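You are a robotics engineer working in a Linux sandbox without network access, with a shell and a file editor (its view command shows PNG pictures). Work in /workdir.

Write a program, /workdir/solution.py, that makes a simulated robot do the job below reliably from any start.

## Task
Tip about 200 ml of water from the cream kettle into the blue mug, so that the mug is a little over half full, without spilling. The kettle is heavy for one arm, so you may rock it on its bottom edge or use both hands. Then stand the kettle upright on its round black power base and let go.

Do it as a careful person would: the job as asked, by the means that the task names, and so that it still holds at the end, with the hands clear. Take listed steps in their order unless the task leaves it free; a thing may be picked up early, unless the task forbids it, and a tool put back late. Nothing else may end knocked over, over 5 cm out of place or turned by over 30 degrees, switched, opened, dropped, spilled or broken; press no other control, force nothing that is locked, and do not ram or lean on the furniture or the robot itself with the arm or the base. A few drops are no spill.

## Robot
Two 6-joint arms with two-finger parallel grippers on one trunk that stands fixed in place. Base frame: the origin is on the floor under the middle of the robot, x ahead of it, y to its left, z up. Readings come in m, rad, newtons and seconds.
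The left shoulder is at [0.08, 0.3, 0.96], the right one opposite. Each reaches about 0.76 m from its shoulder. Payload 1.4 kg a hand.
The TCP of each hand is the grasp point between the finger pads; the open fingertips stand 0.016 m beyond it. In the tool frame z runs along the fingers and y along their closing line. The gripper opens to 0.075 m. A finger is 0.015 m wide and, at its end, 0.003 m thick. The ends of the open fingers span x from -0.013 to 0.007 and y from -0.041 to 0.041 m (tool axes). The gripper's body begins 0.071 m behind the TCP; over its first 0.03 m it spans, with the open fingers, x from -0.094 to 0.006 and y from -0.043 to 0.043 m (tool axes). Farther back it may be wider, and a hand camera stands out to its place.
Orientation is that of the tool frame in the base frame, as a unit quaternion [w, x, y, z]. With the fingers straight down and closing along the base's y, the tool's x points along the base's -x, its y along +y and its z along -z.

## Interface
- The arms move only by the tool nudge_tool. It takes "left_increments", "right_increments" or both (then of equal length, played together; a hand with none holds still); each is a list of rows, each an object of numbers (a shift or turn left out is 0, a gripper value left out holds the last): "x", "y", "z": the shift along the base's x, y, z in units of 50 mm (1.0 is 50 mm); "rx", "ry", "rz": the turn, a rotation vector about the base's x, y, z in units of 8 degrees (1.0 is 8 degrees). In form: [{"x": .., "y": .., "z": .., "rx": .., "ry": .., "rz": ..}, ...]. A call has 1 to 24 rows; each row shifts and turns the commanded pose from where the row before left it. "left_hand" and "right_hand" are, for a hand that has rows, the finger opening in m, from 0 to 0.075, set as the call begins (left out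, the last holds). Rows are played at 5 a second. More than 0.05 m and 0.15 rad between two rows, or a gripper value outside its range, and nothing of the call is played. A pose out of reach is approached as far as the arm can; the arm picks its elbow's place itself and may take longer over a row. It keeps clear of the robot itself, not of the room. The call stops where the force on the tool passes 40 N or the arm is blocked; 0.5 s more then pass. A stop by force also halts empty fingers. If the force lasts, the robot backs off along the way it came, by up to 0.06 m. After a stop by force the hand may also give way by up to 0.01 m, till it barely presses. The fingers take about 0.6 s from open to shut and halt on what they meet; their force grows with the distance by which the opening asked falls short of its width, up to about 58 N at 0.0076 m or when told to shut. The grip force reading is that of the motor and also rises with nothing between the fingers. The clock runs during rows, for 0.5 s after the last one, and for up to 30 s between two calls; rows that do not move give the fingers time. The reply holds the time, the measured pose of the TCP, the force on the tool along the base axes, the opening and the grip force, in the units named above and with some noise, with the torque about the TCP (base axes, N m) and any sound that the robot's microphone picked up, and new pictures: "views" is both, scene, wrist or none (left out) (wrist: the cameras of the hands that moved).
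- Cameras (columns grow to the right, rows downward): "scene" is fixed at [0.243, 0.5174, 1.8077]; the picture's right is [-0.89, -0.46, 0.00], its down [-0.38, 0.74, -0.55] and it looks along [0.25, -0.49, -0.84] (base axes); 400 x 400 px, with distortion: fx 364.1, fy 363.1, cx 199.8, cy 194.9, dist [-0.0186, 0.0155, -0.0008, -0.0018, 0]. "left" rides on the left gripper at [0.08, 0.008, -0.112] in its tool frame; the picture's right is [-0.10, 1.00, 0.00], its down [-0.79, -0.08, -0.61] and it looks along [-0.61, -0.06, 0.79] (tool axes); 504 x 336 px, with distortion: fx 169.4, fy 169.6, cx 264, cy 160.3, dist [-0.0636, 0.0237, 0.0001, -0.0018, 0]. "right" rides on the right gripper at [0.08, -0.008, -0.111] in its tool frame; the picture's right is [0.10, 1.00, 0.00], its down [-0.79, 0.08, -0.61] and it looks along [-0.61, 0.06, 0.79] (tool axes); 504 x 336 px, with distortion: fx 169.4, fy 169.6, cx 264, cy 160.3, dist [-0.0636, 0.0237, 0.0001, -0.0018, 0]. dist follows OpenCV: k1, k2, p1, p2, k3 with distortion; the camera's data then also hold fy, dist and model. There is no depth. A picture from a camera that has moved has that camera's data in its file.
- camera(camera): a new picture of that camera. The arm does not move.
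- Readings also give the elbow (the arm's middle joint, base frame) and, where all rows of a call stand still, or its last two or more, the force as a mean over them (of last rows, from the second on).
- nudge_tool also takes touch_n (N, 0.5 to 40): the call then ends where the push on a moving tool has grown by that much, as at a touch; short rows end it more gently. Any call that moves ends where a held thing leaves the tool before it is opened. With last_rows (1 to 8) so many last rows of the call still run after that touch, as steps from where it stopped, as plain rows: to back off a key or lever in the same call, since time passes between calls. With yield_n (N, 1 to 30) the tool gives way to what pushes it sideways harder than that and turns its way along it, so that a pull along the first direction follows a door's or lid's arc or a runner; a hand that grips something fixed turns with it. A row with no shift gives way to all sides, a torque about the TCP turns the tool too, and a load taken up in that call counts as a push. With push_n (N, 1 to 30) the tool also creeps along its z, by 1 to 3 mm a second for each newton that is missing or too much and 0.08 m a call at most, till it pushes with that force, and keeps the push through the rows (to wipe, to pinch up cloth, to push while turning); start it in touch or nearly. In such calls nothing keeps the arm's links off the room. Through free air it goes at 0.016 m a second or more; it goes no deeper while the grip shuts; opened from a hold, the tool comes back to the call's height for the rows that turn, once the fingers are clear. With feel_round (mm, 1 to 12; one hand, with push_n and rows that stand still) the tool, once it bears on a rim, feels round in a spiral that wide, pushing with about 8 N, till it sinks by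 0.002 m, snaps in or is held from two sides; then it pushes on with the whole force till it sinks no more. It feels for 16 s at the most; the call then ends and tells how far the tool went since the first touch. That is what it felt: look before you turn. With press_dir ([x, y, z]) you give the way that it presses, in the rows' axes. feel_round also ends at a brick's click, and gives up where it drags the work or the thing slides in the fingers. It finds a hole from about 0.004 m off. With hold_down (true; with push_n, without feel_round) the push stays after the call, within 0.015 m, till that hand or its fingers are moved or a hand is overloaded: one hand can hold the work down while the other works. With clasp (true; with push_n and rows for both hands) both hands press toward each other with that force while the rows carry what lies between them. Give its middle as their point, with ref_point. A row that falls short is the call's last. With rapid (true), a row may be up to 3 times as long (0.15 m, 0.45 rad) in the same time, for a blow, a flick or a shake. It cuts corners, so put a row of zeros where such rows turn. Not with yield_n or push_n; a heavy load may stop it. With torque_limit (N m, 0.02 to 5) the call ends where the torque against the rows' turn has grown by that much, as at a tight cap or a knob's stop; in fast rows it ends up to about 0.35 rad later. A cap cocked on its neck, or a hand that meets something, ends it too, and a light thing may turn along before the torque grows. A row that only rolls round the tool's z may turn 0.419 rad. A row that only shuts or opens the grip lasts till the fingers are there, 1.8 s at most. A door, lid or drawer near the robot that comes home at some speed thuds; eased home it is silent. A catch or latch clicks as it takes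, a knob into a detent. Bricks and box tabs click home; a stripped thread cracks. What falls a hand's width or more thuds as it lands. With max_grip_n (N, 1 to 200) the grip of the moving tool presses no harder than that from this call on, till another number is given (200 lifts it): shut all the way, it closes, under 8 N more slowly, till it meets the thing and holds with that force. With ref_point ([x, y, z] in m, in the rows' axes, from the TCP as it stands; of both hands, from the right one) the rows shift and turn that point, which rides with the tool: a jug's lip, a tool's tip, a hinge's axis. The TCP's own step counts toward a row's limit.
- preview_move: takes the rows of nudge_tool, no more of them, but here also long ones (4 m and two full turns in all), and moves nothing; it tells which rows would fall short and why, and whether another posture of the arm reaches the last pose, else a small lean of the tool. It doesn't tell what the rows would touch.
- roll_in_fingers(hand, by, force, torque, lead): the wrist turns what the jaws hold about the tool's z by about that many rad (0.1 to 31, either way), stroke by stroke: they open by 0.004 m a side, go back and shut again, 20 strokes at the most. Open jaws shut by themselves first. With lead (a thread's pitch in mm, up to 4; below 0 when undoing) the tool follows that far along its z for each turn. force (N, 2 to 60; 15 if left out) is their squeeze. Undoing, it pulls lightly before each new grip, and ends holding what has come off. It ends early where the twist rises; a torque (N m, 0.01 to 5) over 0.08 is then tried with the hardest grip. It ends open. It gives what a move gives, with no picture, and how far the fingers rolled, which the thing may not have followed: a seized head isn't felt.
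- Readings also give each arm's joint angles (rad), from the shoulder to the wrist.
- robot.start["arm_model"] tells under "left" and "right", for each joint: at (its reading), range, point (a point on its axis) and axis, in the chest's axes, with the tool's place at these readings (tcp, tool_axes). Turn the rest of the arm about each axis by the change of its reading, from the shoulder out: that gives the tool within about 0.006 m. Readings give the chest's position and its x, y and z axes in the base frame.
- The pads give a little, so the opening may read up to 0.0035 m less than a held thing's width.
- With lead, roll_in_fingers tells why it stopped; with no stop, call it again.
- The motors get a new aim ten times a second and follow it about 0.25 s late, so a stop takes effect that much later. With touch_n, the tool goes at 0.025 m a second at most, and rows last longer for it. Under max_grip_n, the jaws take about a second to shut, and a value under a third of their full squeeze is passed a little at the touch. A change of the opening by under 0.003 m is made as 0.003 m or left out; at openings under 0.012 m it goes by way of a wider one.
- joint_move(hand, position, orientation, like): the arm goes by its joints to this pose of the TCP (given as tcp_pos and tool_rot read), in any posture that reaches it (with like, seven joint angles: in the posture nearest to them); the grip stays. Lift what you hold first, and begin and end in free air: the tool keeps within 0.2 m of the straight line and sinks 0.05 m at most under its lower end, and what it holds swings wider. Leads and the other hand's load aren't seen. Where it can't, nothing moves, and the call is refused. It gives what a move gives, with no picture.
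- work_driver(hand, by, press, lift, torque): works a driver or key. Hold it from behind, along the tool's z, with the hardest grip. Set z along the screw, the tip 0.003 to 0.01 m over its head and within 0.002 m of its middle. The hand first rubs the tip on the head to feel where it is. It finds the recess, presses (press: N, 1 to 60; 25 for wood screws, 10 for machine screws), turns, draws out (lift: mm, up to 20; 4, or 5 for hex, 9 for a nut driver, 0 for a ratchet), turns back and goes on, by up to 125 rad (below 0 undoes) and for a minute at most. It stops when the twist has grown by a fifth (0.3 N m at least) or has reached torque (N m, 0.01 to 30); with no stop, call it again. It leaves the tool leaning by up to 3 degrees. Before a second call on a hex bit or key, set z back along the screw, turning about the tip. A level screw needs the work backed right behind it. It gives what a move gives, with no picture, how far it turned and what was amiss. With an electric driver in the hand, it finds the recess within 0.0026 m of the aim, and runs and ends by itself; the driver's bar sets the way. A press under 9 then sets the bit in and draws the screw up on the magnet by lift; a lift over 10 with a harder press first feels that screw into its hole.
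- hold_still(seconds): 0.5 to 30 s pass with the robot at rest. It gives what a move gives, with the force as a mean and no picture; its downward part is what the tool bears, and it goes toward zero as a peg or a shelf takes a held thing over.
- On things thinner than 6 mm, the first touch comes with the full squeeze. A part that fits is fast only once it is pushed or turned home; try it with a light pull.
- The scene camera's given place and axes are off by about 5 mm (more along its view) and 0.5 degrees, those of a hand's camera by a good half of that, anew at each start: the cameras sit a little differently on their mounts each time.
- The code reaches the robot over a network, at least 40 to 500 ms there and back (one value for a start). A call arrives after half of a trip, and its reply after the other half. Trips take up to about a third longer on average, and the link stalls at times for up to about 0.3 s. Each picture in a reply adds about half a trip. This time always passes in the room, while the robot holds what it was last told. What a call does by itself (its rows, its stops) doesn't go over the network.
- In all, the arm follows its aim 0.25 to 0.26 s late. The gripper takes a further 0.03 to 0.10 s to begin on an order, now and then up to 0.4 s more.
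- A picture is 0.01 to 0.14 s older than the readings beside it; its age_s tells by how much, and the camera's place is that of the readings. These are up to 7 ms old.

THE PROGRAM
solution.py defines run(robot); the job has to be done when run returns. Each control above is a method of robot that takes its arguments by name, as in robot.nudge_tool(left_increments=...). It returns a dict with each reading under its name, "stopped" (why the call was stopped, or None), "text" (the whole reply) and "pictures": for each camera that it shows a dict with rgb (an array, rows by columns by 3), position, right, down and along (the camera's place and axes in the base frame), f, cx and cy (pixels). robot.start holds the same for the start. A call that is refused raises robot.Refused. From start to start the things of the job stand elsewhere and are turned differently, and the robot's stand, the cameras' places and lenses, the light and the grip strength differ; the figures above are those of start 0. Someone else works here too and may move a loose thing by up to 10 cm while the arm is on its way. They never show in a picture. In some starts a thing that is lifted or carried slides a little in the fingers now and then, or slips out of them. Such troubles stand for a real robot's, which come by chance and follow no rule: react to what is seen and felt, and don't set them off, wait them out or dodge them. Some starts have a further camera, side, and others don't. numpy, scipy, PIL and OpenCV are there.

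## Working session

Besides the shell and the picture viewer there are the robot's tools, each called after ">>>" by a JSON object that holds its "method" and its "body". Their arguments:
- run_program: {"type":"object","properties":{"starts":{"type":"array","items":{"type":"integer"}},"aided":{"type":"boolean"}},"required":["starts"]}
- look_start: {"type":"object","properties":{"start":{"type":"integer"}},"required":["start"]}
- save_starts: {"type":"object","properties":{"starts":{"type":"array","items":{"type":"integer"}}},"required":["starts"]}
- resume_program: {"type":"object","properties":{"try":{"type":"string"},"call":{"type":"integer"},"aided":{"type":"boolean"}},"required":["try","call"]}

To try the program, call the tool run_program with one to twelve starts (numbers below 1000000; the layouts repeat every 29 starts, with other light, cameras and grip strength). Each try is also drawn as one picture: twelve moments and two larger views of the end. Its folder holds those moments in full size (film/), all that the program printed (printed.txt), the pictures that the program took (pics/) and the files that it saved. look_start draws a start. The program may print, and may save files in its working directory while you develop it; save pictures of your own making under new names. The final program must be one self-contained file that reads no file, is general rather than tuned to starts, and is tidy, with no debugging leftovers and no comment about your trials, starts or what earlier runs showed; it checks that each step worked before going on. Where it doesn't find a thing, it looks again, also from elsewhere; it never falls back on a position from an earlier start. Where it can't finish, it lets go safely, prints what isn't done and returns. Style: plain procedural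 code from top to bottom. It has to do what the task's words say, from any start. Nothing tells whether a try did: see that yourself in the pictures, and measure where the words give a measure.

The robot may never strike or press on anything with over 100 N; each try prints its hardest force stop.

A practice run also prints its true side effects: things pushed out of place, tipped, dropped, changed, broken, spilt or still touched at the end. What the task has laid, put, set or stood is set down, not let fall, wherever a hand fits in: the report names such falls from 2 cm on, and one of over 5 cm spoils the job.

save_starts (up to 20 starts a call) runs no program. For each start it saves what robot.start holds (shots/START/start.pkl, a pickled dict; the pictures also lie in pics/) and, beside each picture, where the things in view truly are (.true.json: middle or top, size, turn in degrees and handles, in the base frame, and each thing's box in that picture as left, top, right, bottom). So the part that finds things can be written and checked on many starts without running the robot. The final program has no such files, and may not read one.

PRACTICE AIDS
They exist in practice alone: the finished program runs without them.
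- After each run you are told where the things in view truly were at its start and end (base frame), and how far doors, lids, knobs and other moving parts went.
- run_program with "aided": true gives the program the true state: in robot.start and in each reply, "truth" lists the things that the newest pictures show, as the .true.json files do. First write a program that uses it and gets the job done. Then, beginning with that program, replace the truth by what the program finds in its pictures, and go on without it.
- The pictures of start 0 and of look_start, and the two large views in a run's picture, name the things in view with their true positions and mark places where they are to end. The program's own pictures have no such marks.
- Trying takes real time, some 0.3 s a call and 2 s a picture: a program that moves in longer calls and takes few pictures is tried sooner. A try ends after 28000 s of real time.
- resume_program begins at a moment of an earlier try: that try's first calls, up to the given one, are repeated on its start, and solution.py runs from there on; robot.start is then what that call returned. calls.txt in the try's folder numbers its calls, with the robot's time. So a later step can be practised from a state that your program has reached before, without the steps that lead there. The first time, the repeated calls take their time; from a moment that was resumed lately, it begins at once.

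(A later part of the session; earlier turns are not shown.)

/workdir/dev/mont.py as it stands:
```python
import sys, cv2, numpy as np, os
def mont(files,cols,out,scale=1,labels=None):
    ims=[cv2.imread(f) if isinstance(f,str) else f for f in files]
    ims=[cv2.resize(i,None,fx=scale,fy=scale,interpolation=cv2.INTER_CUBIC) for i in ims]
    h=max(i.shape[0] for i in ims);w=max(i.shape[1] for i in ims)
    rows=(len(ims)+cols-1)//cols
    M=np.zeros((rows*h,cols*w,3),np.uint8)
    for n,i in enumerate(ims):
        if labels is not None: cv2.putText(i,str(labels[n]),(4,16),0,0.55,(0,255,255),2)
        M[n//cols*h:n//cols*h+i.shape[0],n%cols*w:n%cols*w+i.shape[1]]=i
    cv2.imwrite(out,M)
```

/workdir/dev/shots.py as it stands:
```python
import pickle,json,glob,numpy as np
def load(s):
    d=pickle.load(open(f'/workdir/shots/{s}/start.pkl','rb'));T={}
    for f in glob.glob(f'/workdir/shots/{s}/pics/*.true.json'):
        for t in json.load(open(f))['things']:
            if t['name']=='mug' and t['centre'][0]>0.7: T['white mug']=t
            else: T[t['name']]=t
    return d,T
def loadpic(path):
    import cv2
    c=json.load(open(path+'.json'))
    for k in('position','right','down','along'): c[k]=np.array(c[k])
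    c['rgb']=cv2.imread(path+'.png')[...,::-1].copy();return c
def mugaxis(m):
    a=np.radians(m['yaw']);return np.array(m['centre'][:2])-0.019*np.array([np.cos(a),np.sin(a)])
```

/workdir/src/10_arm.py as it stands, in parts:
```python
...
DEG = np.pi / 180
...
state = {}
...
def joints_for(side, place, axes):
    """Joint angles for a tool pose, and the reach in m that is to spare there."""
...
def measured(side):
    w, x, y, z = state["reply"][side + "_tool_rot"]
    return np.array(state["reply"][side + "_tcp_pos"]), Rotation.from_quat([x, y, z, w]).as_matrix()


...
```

View /workdir/view/k.png

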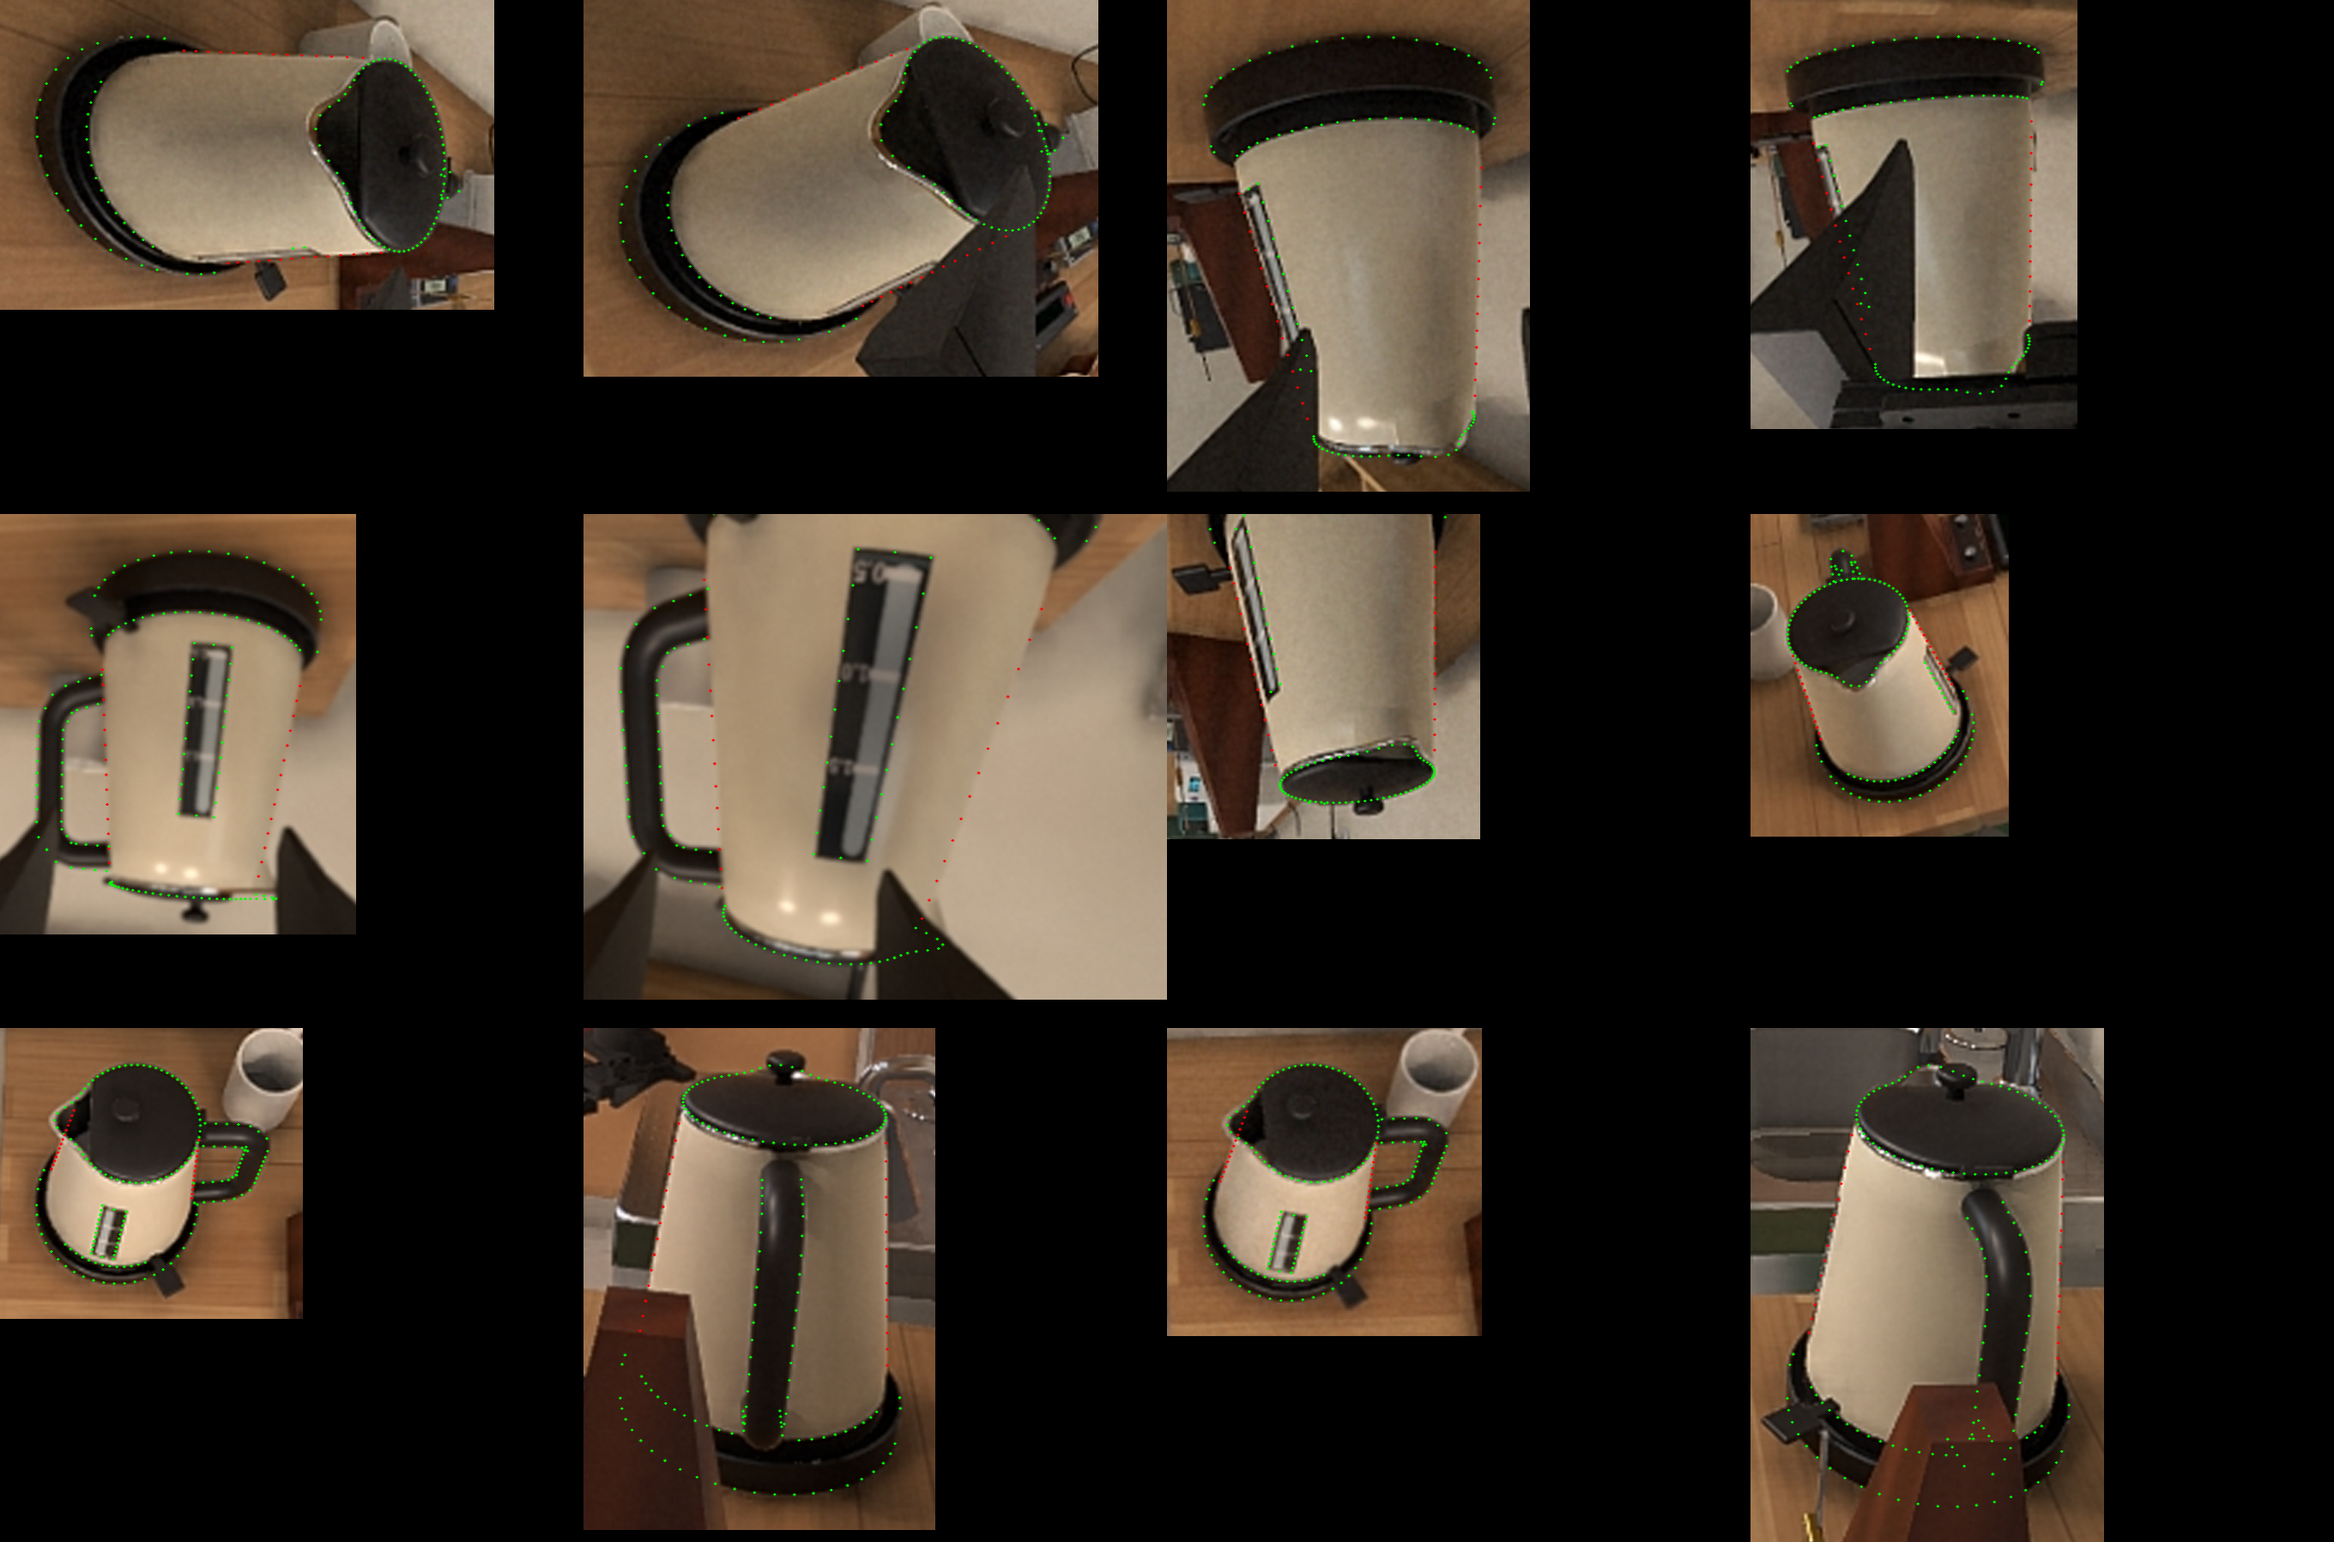

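```bash
cd /workdir; cat > /tmp/t.py <<'E'
exec(open('/workdir/dev/vis.py').read())
for run in ('018_start6','018_start4'):
  for tag,side,w,told,r in pickle.load(open(f'runs/{run}/log.pkl','rb')):
    state['reply']=r;q=joints_for(side,*measured(side))[0]
    print(tag.ljust(5),'dq',np.round((joints_for(side,*told)[0]-q)/DEG,1),'q',np.round(q/DEG),'F',r['left_force'],'M',r['left_moment'],'lag',np.round((told[0]-measured(side)[0])*1000))
E
python /tmp/t.py; head -12 runs/018_start6/calls.txt | cut -c1-260; ls runs/018_start6/film
```

```text
down  dq [-0.3 -0.2  1.5  1.7  0.1  0.1] q [-13.  53.  43.  -5.  -0.   0.] F [16.3, -3.6, 5.1] M [-0.03, 0.05, 0.06] lag [ -3.  -3. -18.]
grip  dq [-0.2  0.   0.8  2.9 -0.3  0.4] q [-14.  53.  44.  -6.  -0.  -0.] F [6.8, -1.7, 2.6] M [-0.12, -0.14, -0.02] lag [ -3.  -2. -19.]
drag  dq [ 1.4 -0.7  2.3  5.8  1.   1.2] q [-13.  47.  56. -14.  -0.  -0.] F [17.4, -6.5, 3.9] M [-0.28, -0.17, 0.16] lag [ -5.  22. -36.]
drag  dq [ 1.5 -0.3  2.1  4.8  0.5  1.2] q [-12.  40.  67. -17.  -1.  -0.] F [10.8, -5.4, 4.3] M [-0.17, 0.04, 0.15] lag [ -4.  21. -34.]
drag  dq [ 1.3 -0.2  2.   4.6  0.8  1.3] q [-11.  35.  76. -20.  -2.  -0.] F [11.5, -5.6, 4.3] M [-0.23, 0.06, 0.19] lag [ -5.  20. -34.]
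grip  dq [ 0.1  1.5 -0.2  1.8  0.  -0. ] q [ -2.  45.  57.  -8. -42.   5.] F [-11.2, 0.4, 1.0] M [-0.07, -0.25, 0.08] lag [  2.   2. -21.]
t64   dq [-0.8  0.9  0.6  1.8  0.3 -1.5] q [-22.  43.  60.  -9.  42.  -3.] F [-8.0, 4.6, -0.4] M [0.07, -0.11, -0.26] lag [ -2.  -9. -20.]
grip  dq [ 0.1  1.7 -0.7  2.  -0.1  0.1] q [ -3.  42.  62. -10. -41.   5.] F [-9.6, 0.1, 0.4] M [0.07, -0.16, 0.09] lag [  3.   1. -20.]
t64   dq [-1.1  1.2  0.   2.   0.8 -1.4] q [-22.  44.  58.  -8.  42.  -4.] F [-3.2, 3.8, 1.1] M [0.1, -0.12, -0.3] lag [ -3. -11. -20.]
grip  dq [ 0.4  1.5  0.2  0.7 -1.  -0.2] q [-11.  35.  73. -16.  -9.   1.] F [-8.9, 1.1, 0.3] M [-0.08, -0.2, 0.11] lag [  2.   1. -21.]
t14   dq [-0.3  1.2  0.2  1.4  0.5 -1.1] q [-15.  36.  72. -16.   9.  -0.] F [-9.5, 3.0, 0.0] M [0.04, -0.16, -0.25] lag [  0.  -3. -21.]
end   dq [-0.3 -0.9  0.8 -1.   0.5 -0.6] q [-18.   9. 100. -14.  12.  -1.] F [8.0, -1.4, 2.4] M [0.04, -0.05, -0.05] lag [-3. -1.  5.]
down  dq [ 0.1  1.6 -1.   1.4 -0.2  0.2] q [-16.  55.  39.  -3.  -0.   0.] F [-13.2, 3.5, -3.4] M [-0.02, -0.11, -0.06] lag [  3.  -0. -18.]
grip  dq [-0.2  1.   0.1 -0.5 -0.5  0.1] q [-16.  56.  38.  -1.   0.   0.] F [-10.7, 2.4, -0.2] M [0.05, -0.09, 0.07] lag [  1.  -5. -10.]
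drag  dq [-0.4 -0.3  1.4  4.4 -0.8 -0. ] q [-16.  47.  56. -14.   0.   0.] F [11.4, -2.2, 3.0] M [-0.03, 0.02, 0.06] lag [ -8.  -5. -26.]
drag  dq [-0.5 -0.1  1.3  4.6 -0.5 -0.1] q [-16.  41.  66. -18.   0.   0.] F [15.8, -3.5, 3.2] M [0.02, 0.03, 0.1] lag [ -8.  -6. -29.]
grip  dq [ 0.2  1.  -0.8  0.2 -0.2 -0.5] q [ -7.  61.  35.  -8. -41.  -1.] F [1.4, -1.0, 0.8] M [0.03, 0.02, 0.03] lag [ 2.  1. -6.]
t64   dq [-0.2  0.2 -0.4  0.2 -0.1  0.2] q [-26.  63.  31.  -6.  43.   1.] F [-11.8, 5.7, -2.6] M [-0.06, -0.12, 0.05] lag [-0. -2.  0.]
grip  dq [ 0.1 -1.1  0.   1.1 -0.2 -0.5] q [ -8.  73.  22. -14. -36.  -6.] F [6.7, -1.6, -1.1] M [0.09, 0.08, -0.01] lag [-3.  1.  9.]
t56   dq [-0.  -1.1  0.  -1.2 -0.8  0.1] q [-25.  73.  22. -12.  37.   6.] F [-0.4, -0.3, -0.3] M [0.01, 0.03, 0.08] lag [-2. -2. 19.]
grip  dq [ 0.1  0.4 -0.  -0.1 -0.5 -0.4] q [ -8.  68.  28. -16. -34.  -5.] F [-4.1, -0.1, 0.5] M [0.03, -0.02, 0.04] lag [ 0. -0. -5.]
t52   dq [-0.2 -0.3  2.2 -1.3 -0.2  0. ] q [-24.  68.  27. -16.  34.   6.] F [-1.8, 2.0, 1.1] M [-0.05, -0.05, -0.04] lag [  0.  -3. -10.]
grip  dq [ 0.  -1.8  2.6 -2.4 -0.4 -0.6] q [-10.  72.  22. -11. -21.  -3.] F [5.3, -0.9, 0.4] M [0.06, 0.12, 0.1] lag [-3. -1. 11.]
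t32   dq [-0.1 -0.   1.5 -0.6  1.4 -1.3] q [-20.  67.  30. -16.  19.   5.] F [7.7, -3.1, 2.6] M [0.25, 0.1, 0.04] lag [  0.   2. -10.]
grip  dq [ 0.1 -0.9  1.2 -2.1 -0.6 -0.1] q [-10.  72.  22. -11. -23.  -4.] F [5.4, -0.3, 0.4] M [-0.06, 0.16, 0.1] lag [-2. -0.  9.]
t36   dq [ 0.  -1.6  1.1 -3.   0.6 -0.4] q [-22.  73.  22. -10.  23.   4.] F [3.6, -1.3, 0.0] M [0.05, 0.06, -0.18] lag [-1.  3. 22.]
end   dq [-0.2 -0.9 -0.3 -0.3  0.4  0.2] q [-27.  34.  85. -38.  29.   5.] F [4.8, -2.3, -0.9] M [0.0, 0.09, -0.06] lag [-3.  0. 13.]
1 0.1 s camera
2 1.6 s nudge_tool
3 3.7 s nudge_tool
4 5.2 s nudge_tool
5 7.2 s nudge_tool
6 10.4 s nudge_tool
7 12.5 s nudge_tool
8 14.1 s nudge_tool
9 16.0 s nudge_tool
10 17.2 s nudge_tool
11 19.1 s nudge_tool
12 20.9 s nudge_tool
00_0s.png
01_0s.png
02_5s.png
03_10s.png
04_16s.png
05_23s.png
06_35s.png
07_41s.png
08_47s.png
09_53s.png
10_59s.png
11_60s.png
```

View /workdir/runs/018_start6/film.png

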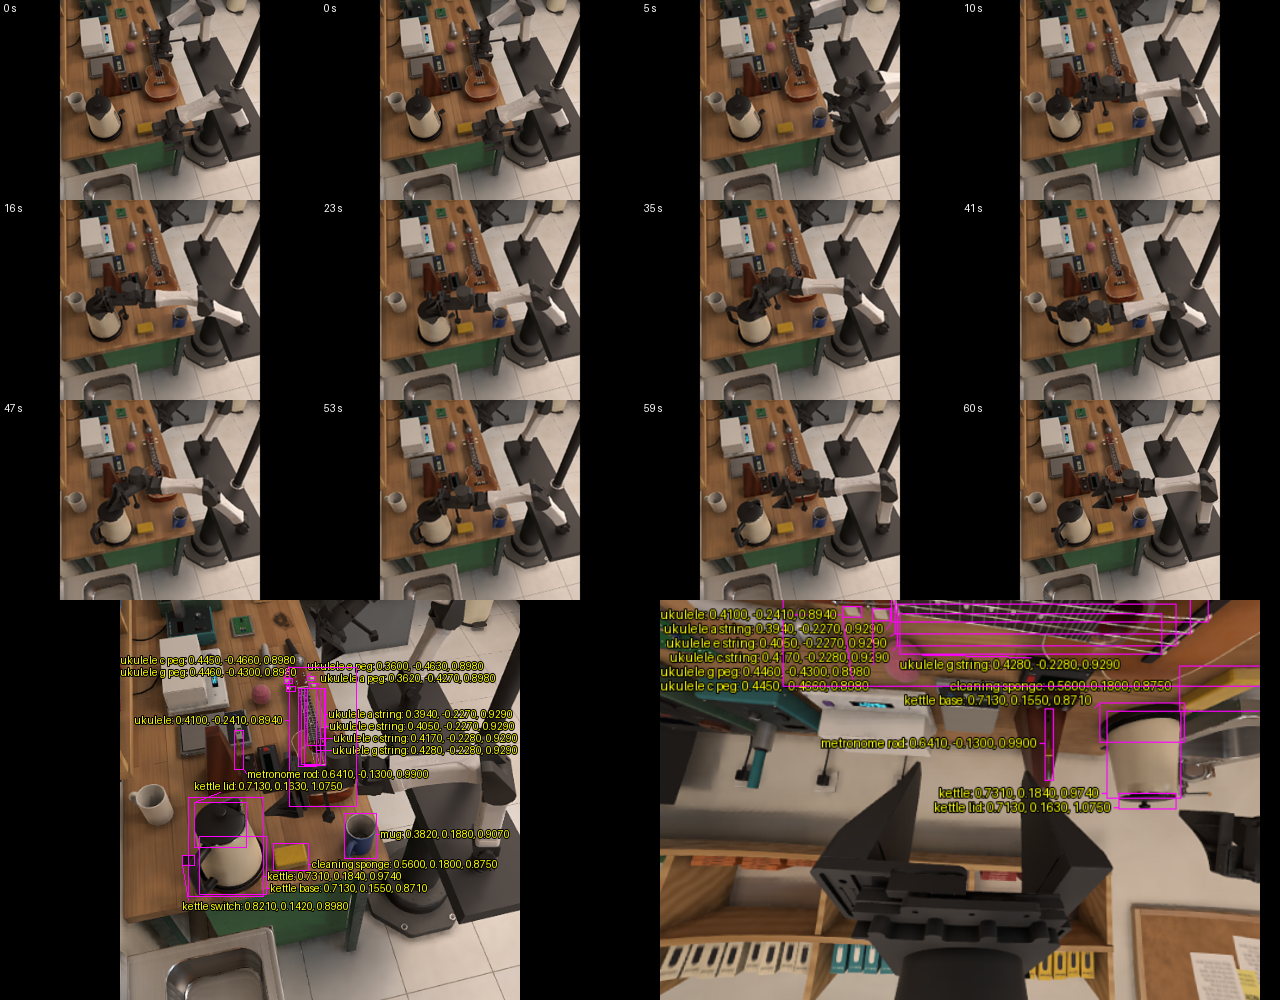

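```bash
cd /workdir; ls; ls src dev runs; wc -l src/* dev/*.py; cat src/10_arm.py
```

```text
dev
pics
runs
shots
solution.py
src
start0
view
dev:
cal.py
e1.py
e10.py
e2.py
e3.py
e4.py
e5.py
e6.py
e7.py
e8.py
e9.py
feas.py
kin.py
last.sh
lib.py
m.py
map.py
mk.sh
mont.py
ov.py
rect.py
shots.py
tab.py
vis.py

runs:
003_start23
004_start23
005_start23
006_start23
007_start23
008_start23
009_start23
010_start23
011_start23
012_start4
013_start23
014_start4
015_start23
016_start23
017_start4
018_start4
018_start6

src:
10_arm.py
20_see.py
dbg.py
  181 src/10_arm.py
  225 src/20_see.py
   41 src/dbg.py
   37 dev/cal.py
   23 dev/e1.py
   59 dev/e10.py
   12 dev/e2.py
   12 dev/e3.py
   16 dev/e4.py
   15 dev/e5.py
   17 dev/e6.py
   24 dev/e7.py
   49 dev/e8.py
   23 dev/e9.py
   36 dev/feas.py
   18 dev/kin.py
  138 dev/lib.py
    6 dev/m.py
   19 dev/map.py
   11 dev/mont.py
   27 dev/ov.py
   13 dev/rect.py
   15 dev/shots.py
    9 dev/tab.py
   31 dev/vis.py
 1057 total
import cv2
import numpy as np
from scipy.spatial.transform import Rotation

DEG = np.pi / 180
UP = np.array([0.0, 0.0, 1.0])

# The arms: joints are base turn, shoulder, elbow, wrist pitch, wrist yaw and roll.
SHOULDER = {"left": np.array([0.06, 0.3, 0.96]), "right": np.array([0.06, -0.3, 0.96])}
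UPPER_ARM, FOREARM, WRIST_LINK, ELBOW_BEND = 0.264, 0.25234, 0.074, 0.24008
WRIST_TO_TCP = np.array([0.044, 0.0, 0.1663])
LEVEL_HAND = np.array([[0, 0, 1.0], [0, 1, 0], [-1, 0, 0]])
JOINT_LOW = np.array([-140, -85, 19, -86, -86, -116]) * DEG
JOINT_HIGH = np.array([140, 116, 170, 86, 86, 116]) * DEG
STIFFNESS = np.array([80, 80, 80, 28, 10, 11.0])
FRICTION = np.array([0.2, 0.7, 0.6, 0.45, 0.35, 0.35]) * DEG
DROOP = np.array([0.0, 0.3, -0.2, -0.5, 0.0, 0.0]) * DEG

# The newest reply, and for each arm what it was asked for and what it was told.
state = {}


def unit(angle):
    return np.array([np.cos(angle), np.sin(angle), 0.0])


def bearing(vector):
    return np.arctan2(vector[1], vector[0])


def wrap(angle):
    return (angle + np.pi) % (2 * np.pi) - np.pi


def flat(vector):
    return np.hypot(vector[0], vector[1])


def turn(vector):
    return Rotation.from_rotvec(vector).as_matrix()


def turn_of(matrix):
    return Rotation.from_matrix(matrix).as_rotvec()


def about(axis, angle):
    c, s = np.cos(angle), np.sin(angle)
    if axis == "x":
        return np.array([[1, 0, 0], [0, c, -s], [0, s, c]])
    if axis == "y":
        return np.array([[c, 0, s], [0, 1, 0], [-s, 0, c]])
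    return np.array([[c, -s, 0], [s, c, 0], [0, 0, 1]])


def hand(heading, pitch, roll=0.0):
    """Tool axes for fingers that point along heading and down by pitch; unrolled, the camera is underneath."""
    return about("z", heading) @ about("y", pitch) @ about("x", roll) @ LEVEL_HAND


def joints_for(side, place, axes):
    """Joint angles for a tool pose, and the reach in m that is to spare there."""
    wrist = place - axes @ WRIST_TO_TCP - SHOULDER[side]
    swing = bearing(wrist)
    local = about("z", -swing) @ axes @ LEVEL_HAND.T
    yaw = np.arcsin(np.clip(local[1, 0], -1, 1))
    pitch = np.arctan2(-local[2, 0], local[0, 0])
    rest = (about("y", pitch) @ about("z", yaw)).T @ local
    out = flat(wrist) - 0.02 - WRIST_LINK * np.cos(pitch)
    up = wrist[2] + WRIST_LINK * np.sin(pitch)
    span = np.hypot(out, up)
    reached = min(span, UPPER_ARM + FOREARM - 0.0012)
    bend = np.arccos(max((reached**2 - UPPER_ARM**2 - FOREARM**2) / (2 * UPPER_ARM * FOREARM), -1))
    shoulder = np.arctan2(out, up) - np.arctan2(FOREARM * np.sin(bend), UPPER_ARM + FOREARM * np.cos(bend))
    elbow = bend + ELBOW_BEND
    angles = [swing, shoulder, elbow, pitch + np.pi / 2 - shoulder - elbow, yaw, np.arctan2(rest[2, 1], rest[1, 1])]
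    return np.array(angles), UPPER_ARM + FOREARM - span


def arm_points(side, joints):
    """Shoulder, elbow, forearm's end, wrist and TCP for these joint angles, and the tool axes."""
    swing, shoulder, elbow, wrist_pitch, yaw, roll = joints
    fore, pitch = shoulder + elbow - ELBOW_BEND, shoulder + elbow + wrist_pitch - np.pi / 2
    links = [[0.02, 0, 0], [UPPER_ARM * np.sin(shoulder), 0, UPPER_ARM * np.cos(shoulder)],
             [FOREARM * np.sin(fore), 0, FOREARM * np.cos(fore)],
             [WRIST_LINK * np.cos(pitch), 0, -WRIST_LINK * np.sin(pitch)]]
    points = np.cumsum(links, axis=0) @ about("z", swing).T + SHOULDER[side]
    axes = about("z", swing) @ about("y", pitch) @ about("z", yaw) @ about("x", roll) @ LEVEL_HAND
    return np.vstack([points, points[-1] + axes @ WRIST_TO_TCP]), axes


def pose_for(side, joints):
    points, axes = arm_points(side, joints)
    return points[-1], axes


def spare_reach(side, place, axes):
    """Reach to spare at a pose; below zero it is too far, or beyond a joint's range."""
    joints, spare = joints_for(side, place, axes)
    beyond = np.delete(np.maximum(JOINT_LOW - joints, joints - JOINT_HIGH), 2).max()
    return min(spare, -0.3 * beyond)


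def give(side, joints, load):
    """How far each joint has to be told beyond its angle for the TCP to exert a load (force, then torque)."""
    place, axes = pose_for(side, joints)
    nearby = [pose_for(side, joints + 1e-5 * step) for step in np.eye(6)]
    levers = np.array([np.r_[p - place, turn_of(a @ axes.T)] for p, a in nearby]) / 1e-5
    return levers @ load / STIFFNESS


def measured(side):
    w, x, y, z = state["reply"][side + "_tool_rot"]
    return np.array(state["reply"][side + "_tcp_pos"]), Rotation.from_quat([x, y, z, w]).as_matrix()


def grip_width(side):
    return state["reply"][side + "_grip_width"]


def restart_from_here(side):
    pose = measured(side)
    state[side] = {"wanted": pose, "told": pose, "joints": joints_for(side, *pose)[0],
                   "way": np.zeros(6), "trim": np.zeros(6)}


def line(side, place, axes=None, step=0.03, swing=0.11):
    """Poses on a straight line from where the hand was last sent."""
    start, start_axes = state[side]["wanted"]
    whole = np.zeros(3) if axes is None else turn_of(axes @ start_axes.T)
    count = max(1, int(np.ceil(max(np.linalg.norm(place - start) / step, np.linalg.norm(whole) / swing))))
    return [(start + (place - start) * k / count, turn(whole * k / count) @ start_axes) for k in range(1, count + 1)]


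def follow(robot, side, poses, opening=None, loads=None, **options):
    """Takes a hand through poses, allowing for the joints' droop and friction. False if it was stopped."""
    arm, rows, told = state[side], [], [state[side]["told"]]
    for index, (place, axes) in enumerate(poses):
        joints = joints_for(side, place, axes)[0]
        arm["way"] = np.clip(arm["way"] + (joints - arm["joints"]) / (0.4 * DEG), -1, 1)
        arm["joints"], arm["wanted"] = joints, (place, axes)
        aim = joints + DROOP + FRICTION * arm["way"] + arm["trim"]
        if loads is not None:
            aim = aim + give(side, joints, loads[index])
        goal, goal_axes = pose_for(side, np.clip(aim, JOINT_LOW, JOINT_HIGH))
        start, start_axes = told[-1]
        shift, spin = goal - start, turn_of(goal_axes @ start_axes.T)
        count = int(max(np.linalg.norm(shift) / 0.048, np.linalg.norm(spin) / 0.145)) + 1
        row = dict(zip(("x", "y", "z", "rx", "ry", "rz"), (np.r_[shift / 0.05, spin / (8 * DEG)] / count).tolist()))
        rows += [row] * count
        told.append((goal, goal_axes))
    arm["told"] = told[-1]
    if opening is not None:
        options[side + "_hand"] = opening
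    for first in range(0, len(rows), 24):
        state["reply"] = robot.nudge_tool(**{side + "_increments": rows[first:first + 24]}, **options)
        if state["reply"]["stopped"]:
            print(f"The {side} arm was stopped: {state['reply']['stopped']}")
            restart_from_here(side)
            return False
    return True


def move(robot, side, place, axes=None, step=0.03, **options):
    return follow(robot, side, line(side, place, axes, step), **options)


def set_fingers(robot, side, opening, force=200, rows=5):
    return follow(robot, side, [state[side]["wanted"]] * rows, opening, max_grip_n=force)


def settle(robot, side, within=0.0025, tries=4):
    """In free air, trims the command till the hand reads where it was sent."""
    arm = state[side]
    for _ in range(tries):
        if np.linalg.norm(measured(side)[0] - arm["wanted"][0]) < within:
            break
        miss = arm["joints"] - joints_for(side, *measured(side))[0]
        arm["way"] = np.clip(arm["way"] + miss / (0.4 * DEG), -1, 1)
        arm["trim"] = np.clip(arm["trim"] + 0.5 * miss, -1.5 * DEG, 1.5 * DEG)
        follow(robot, side, [arm["wanted"]] * 2)
```

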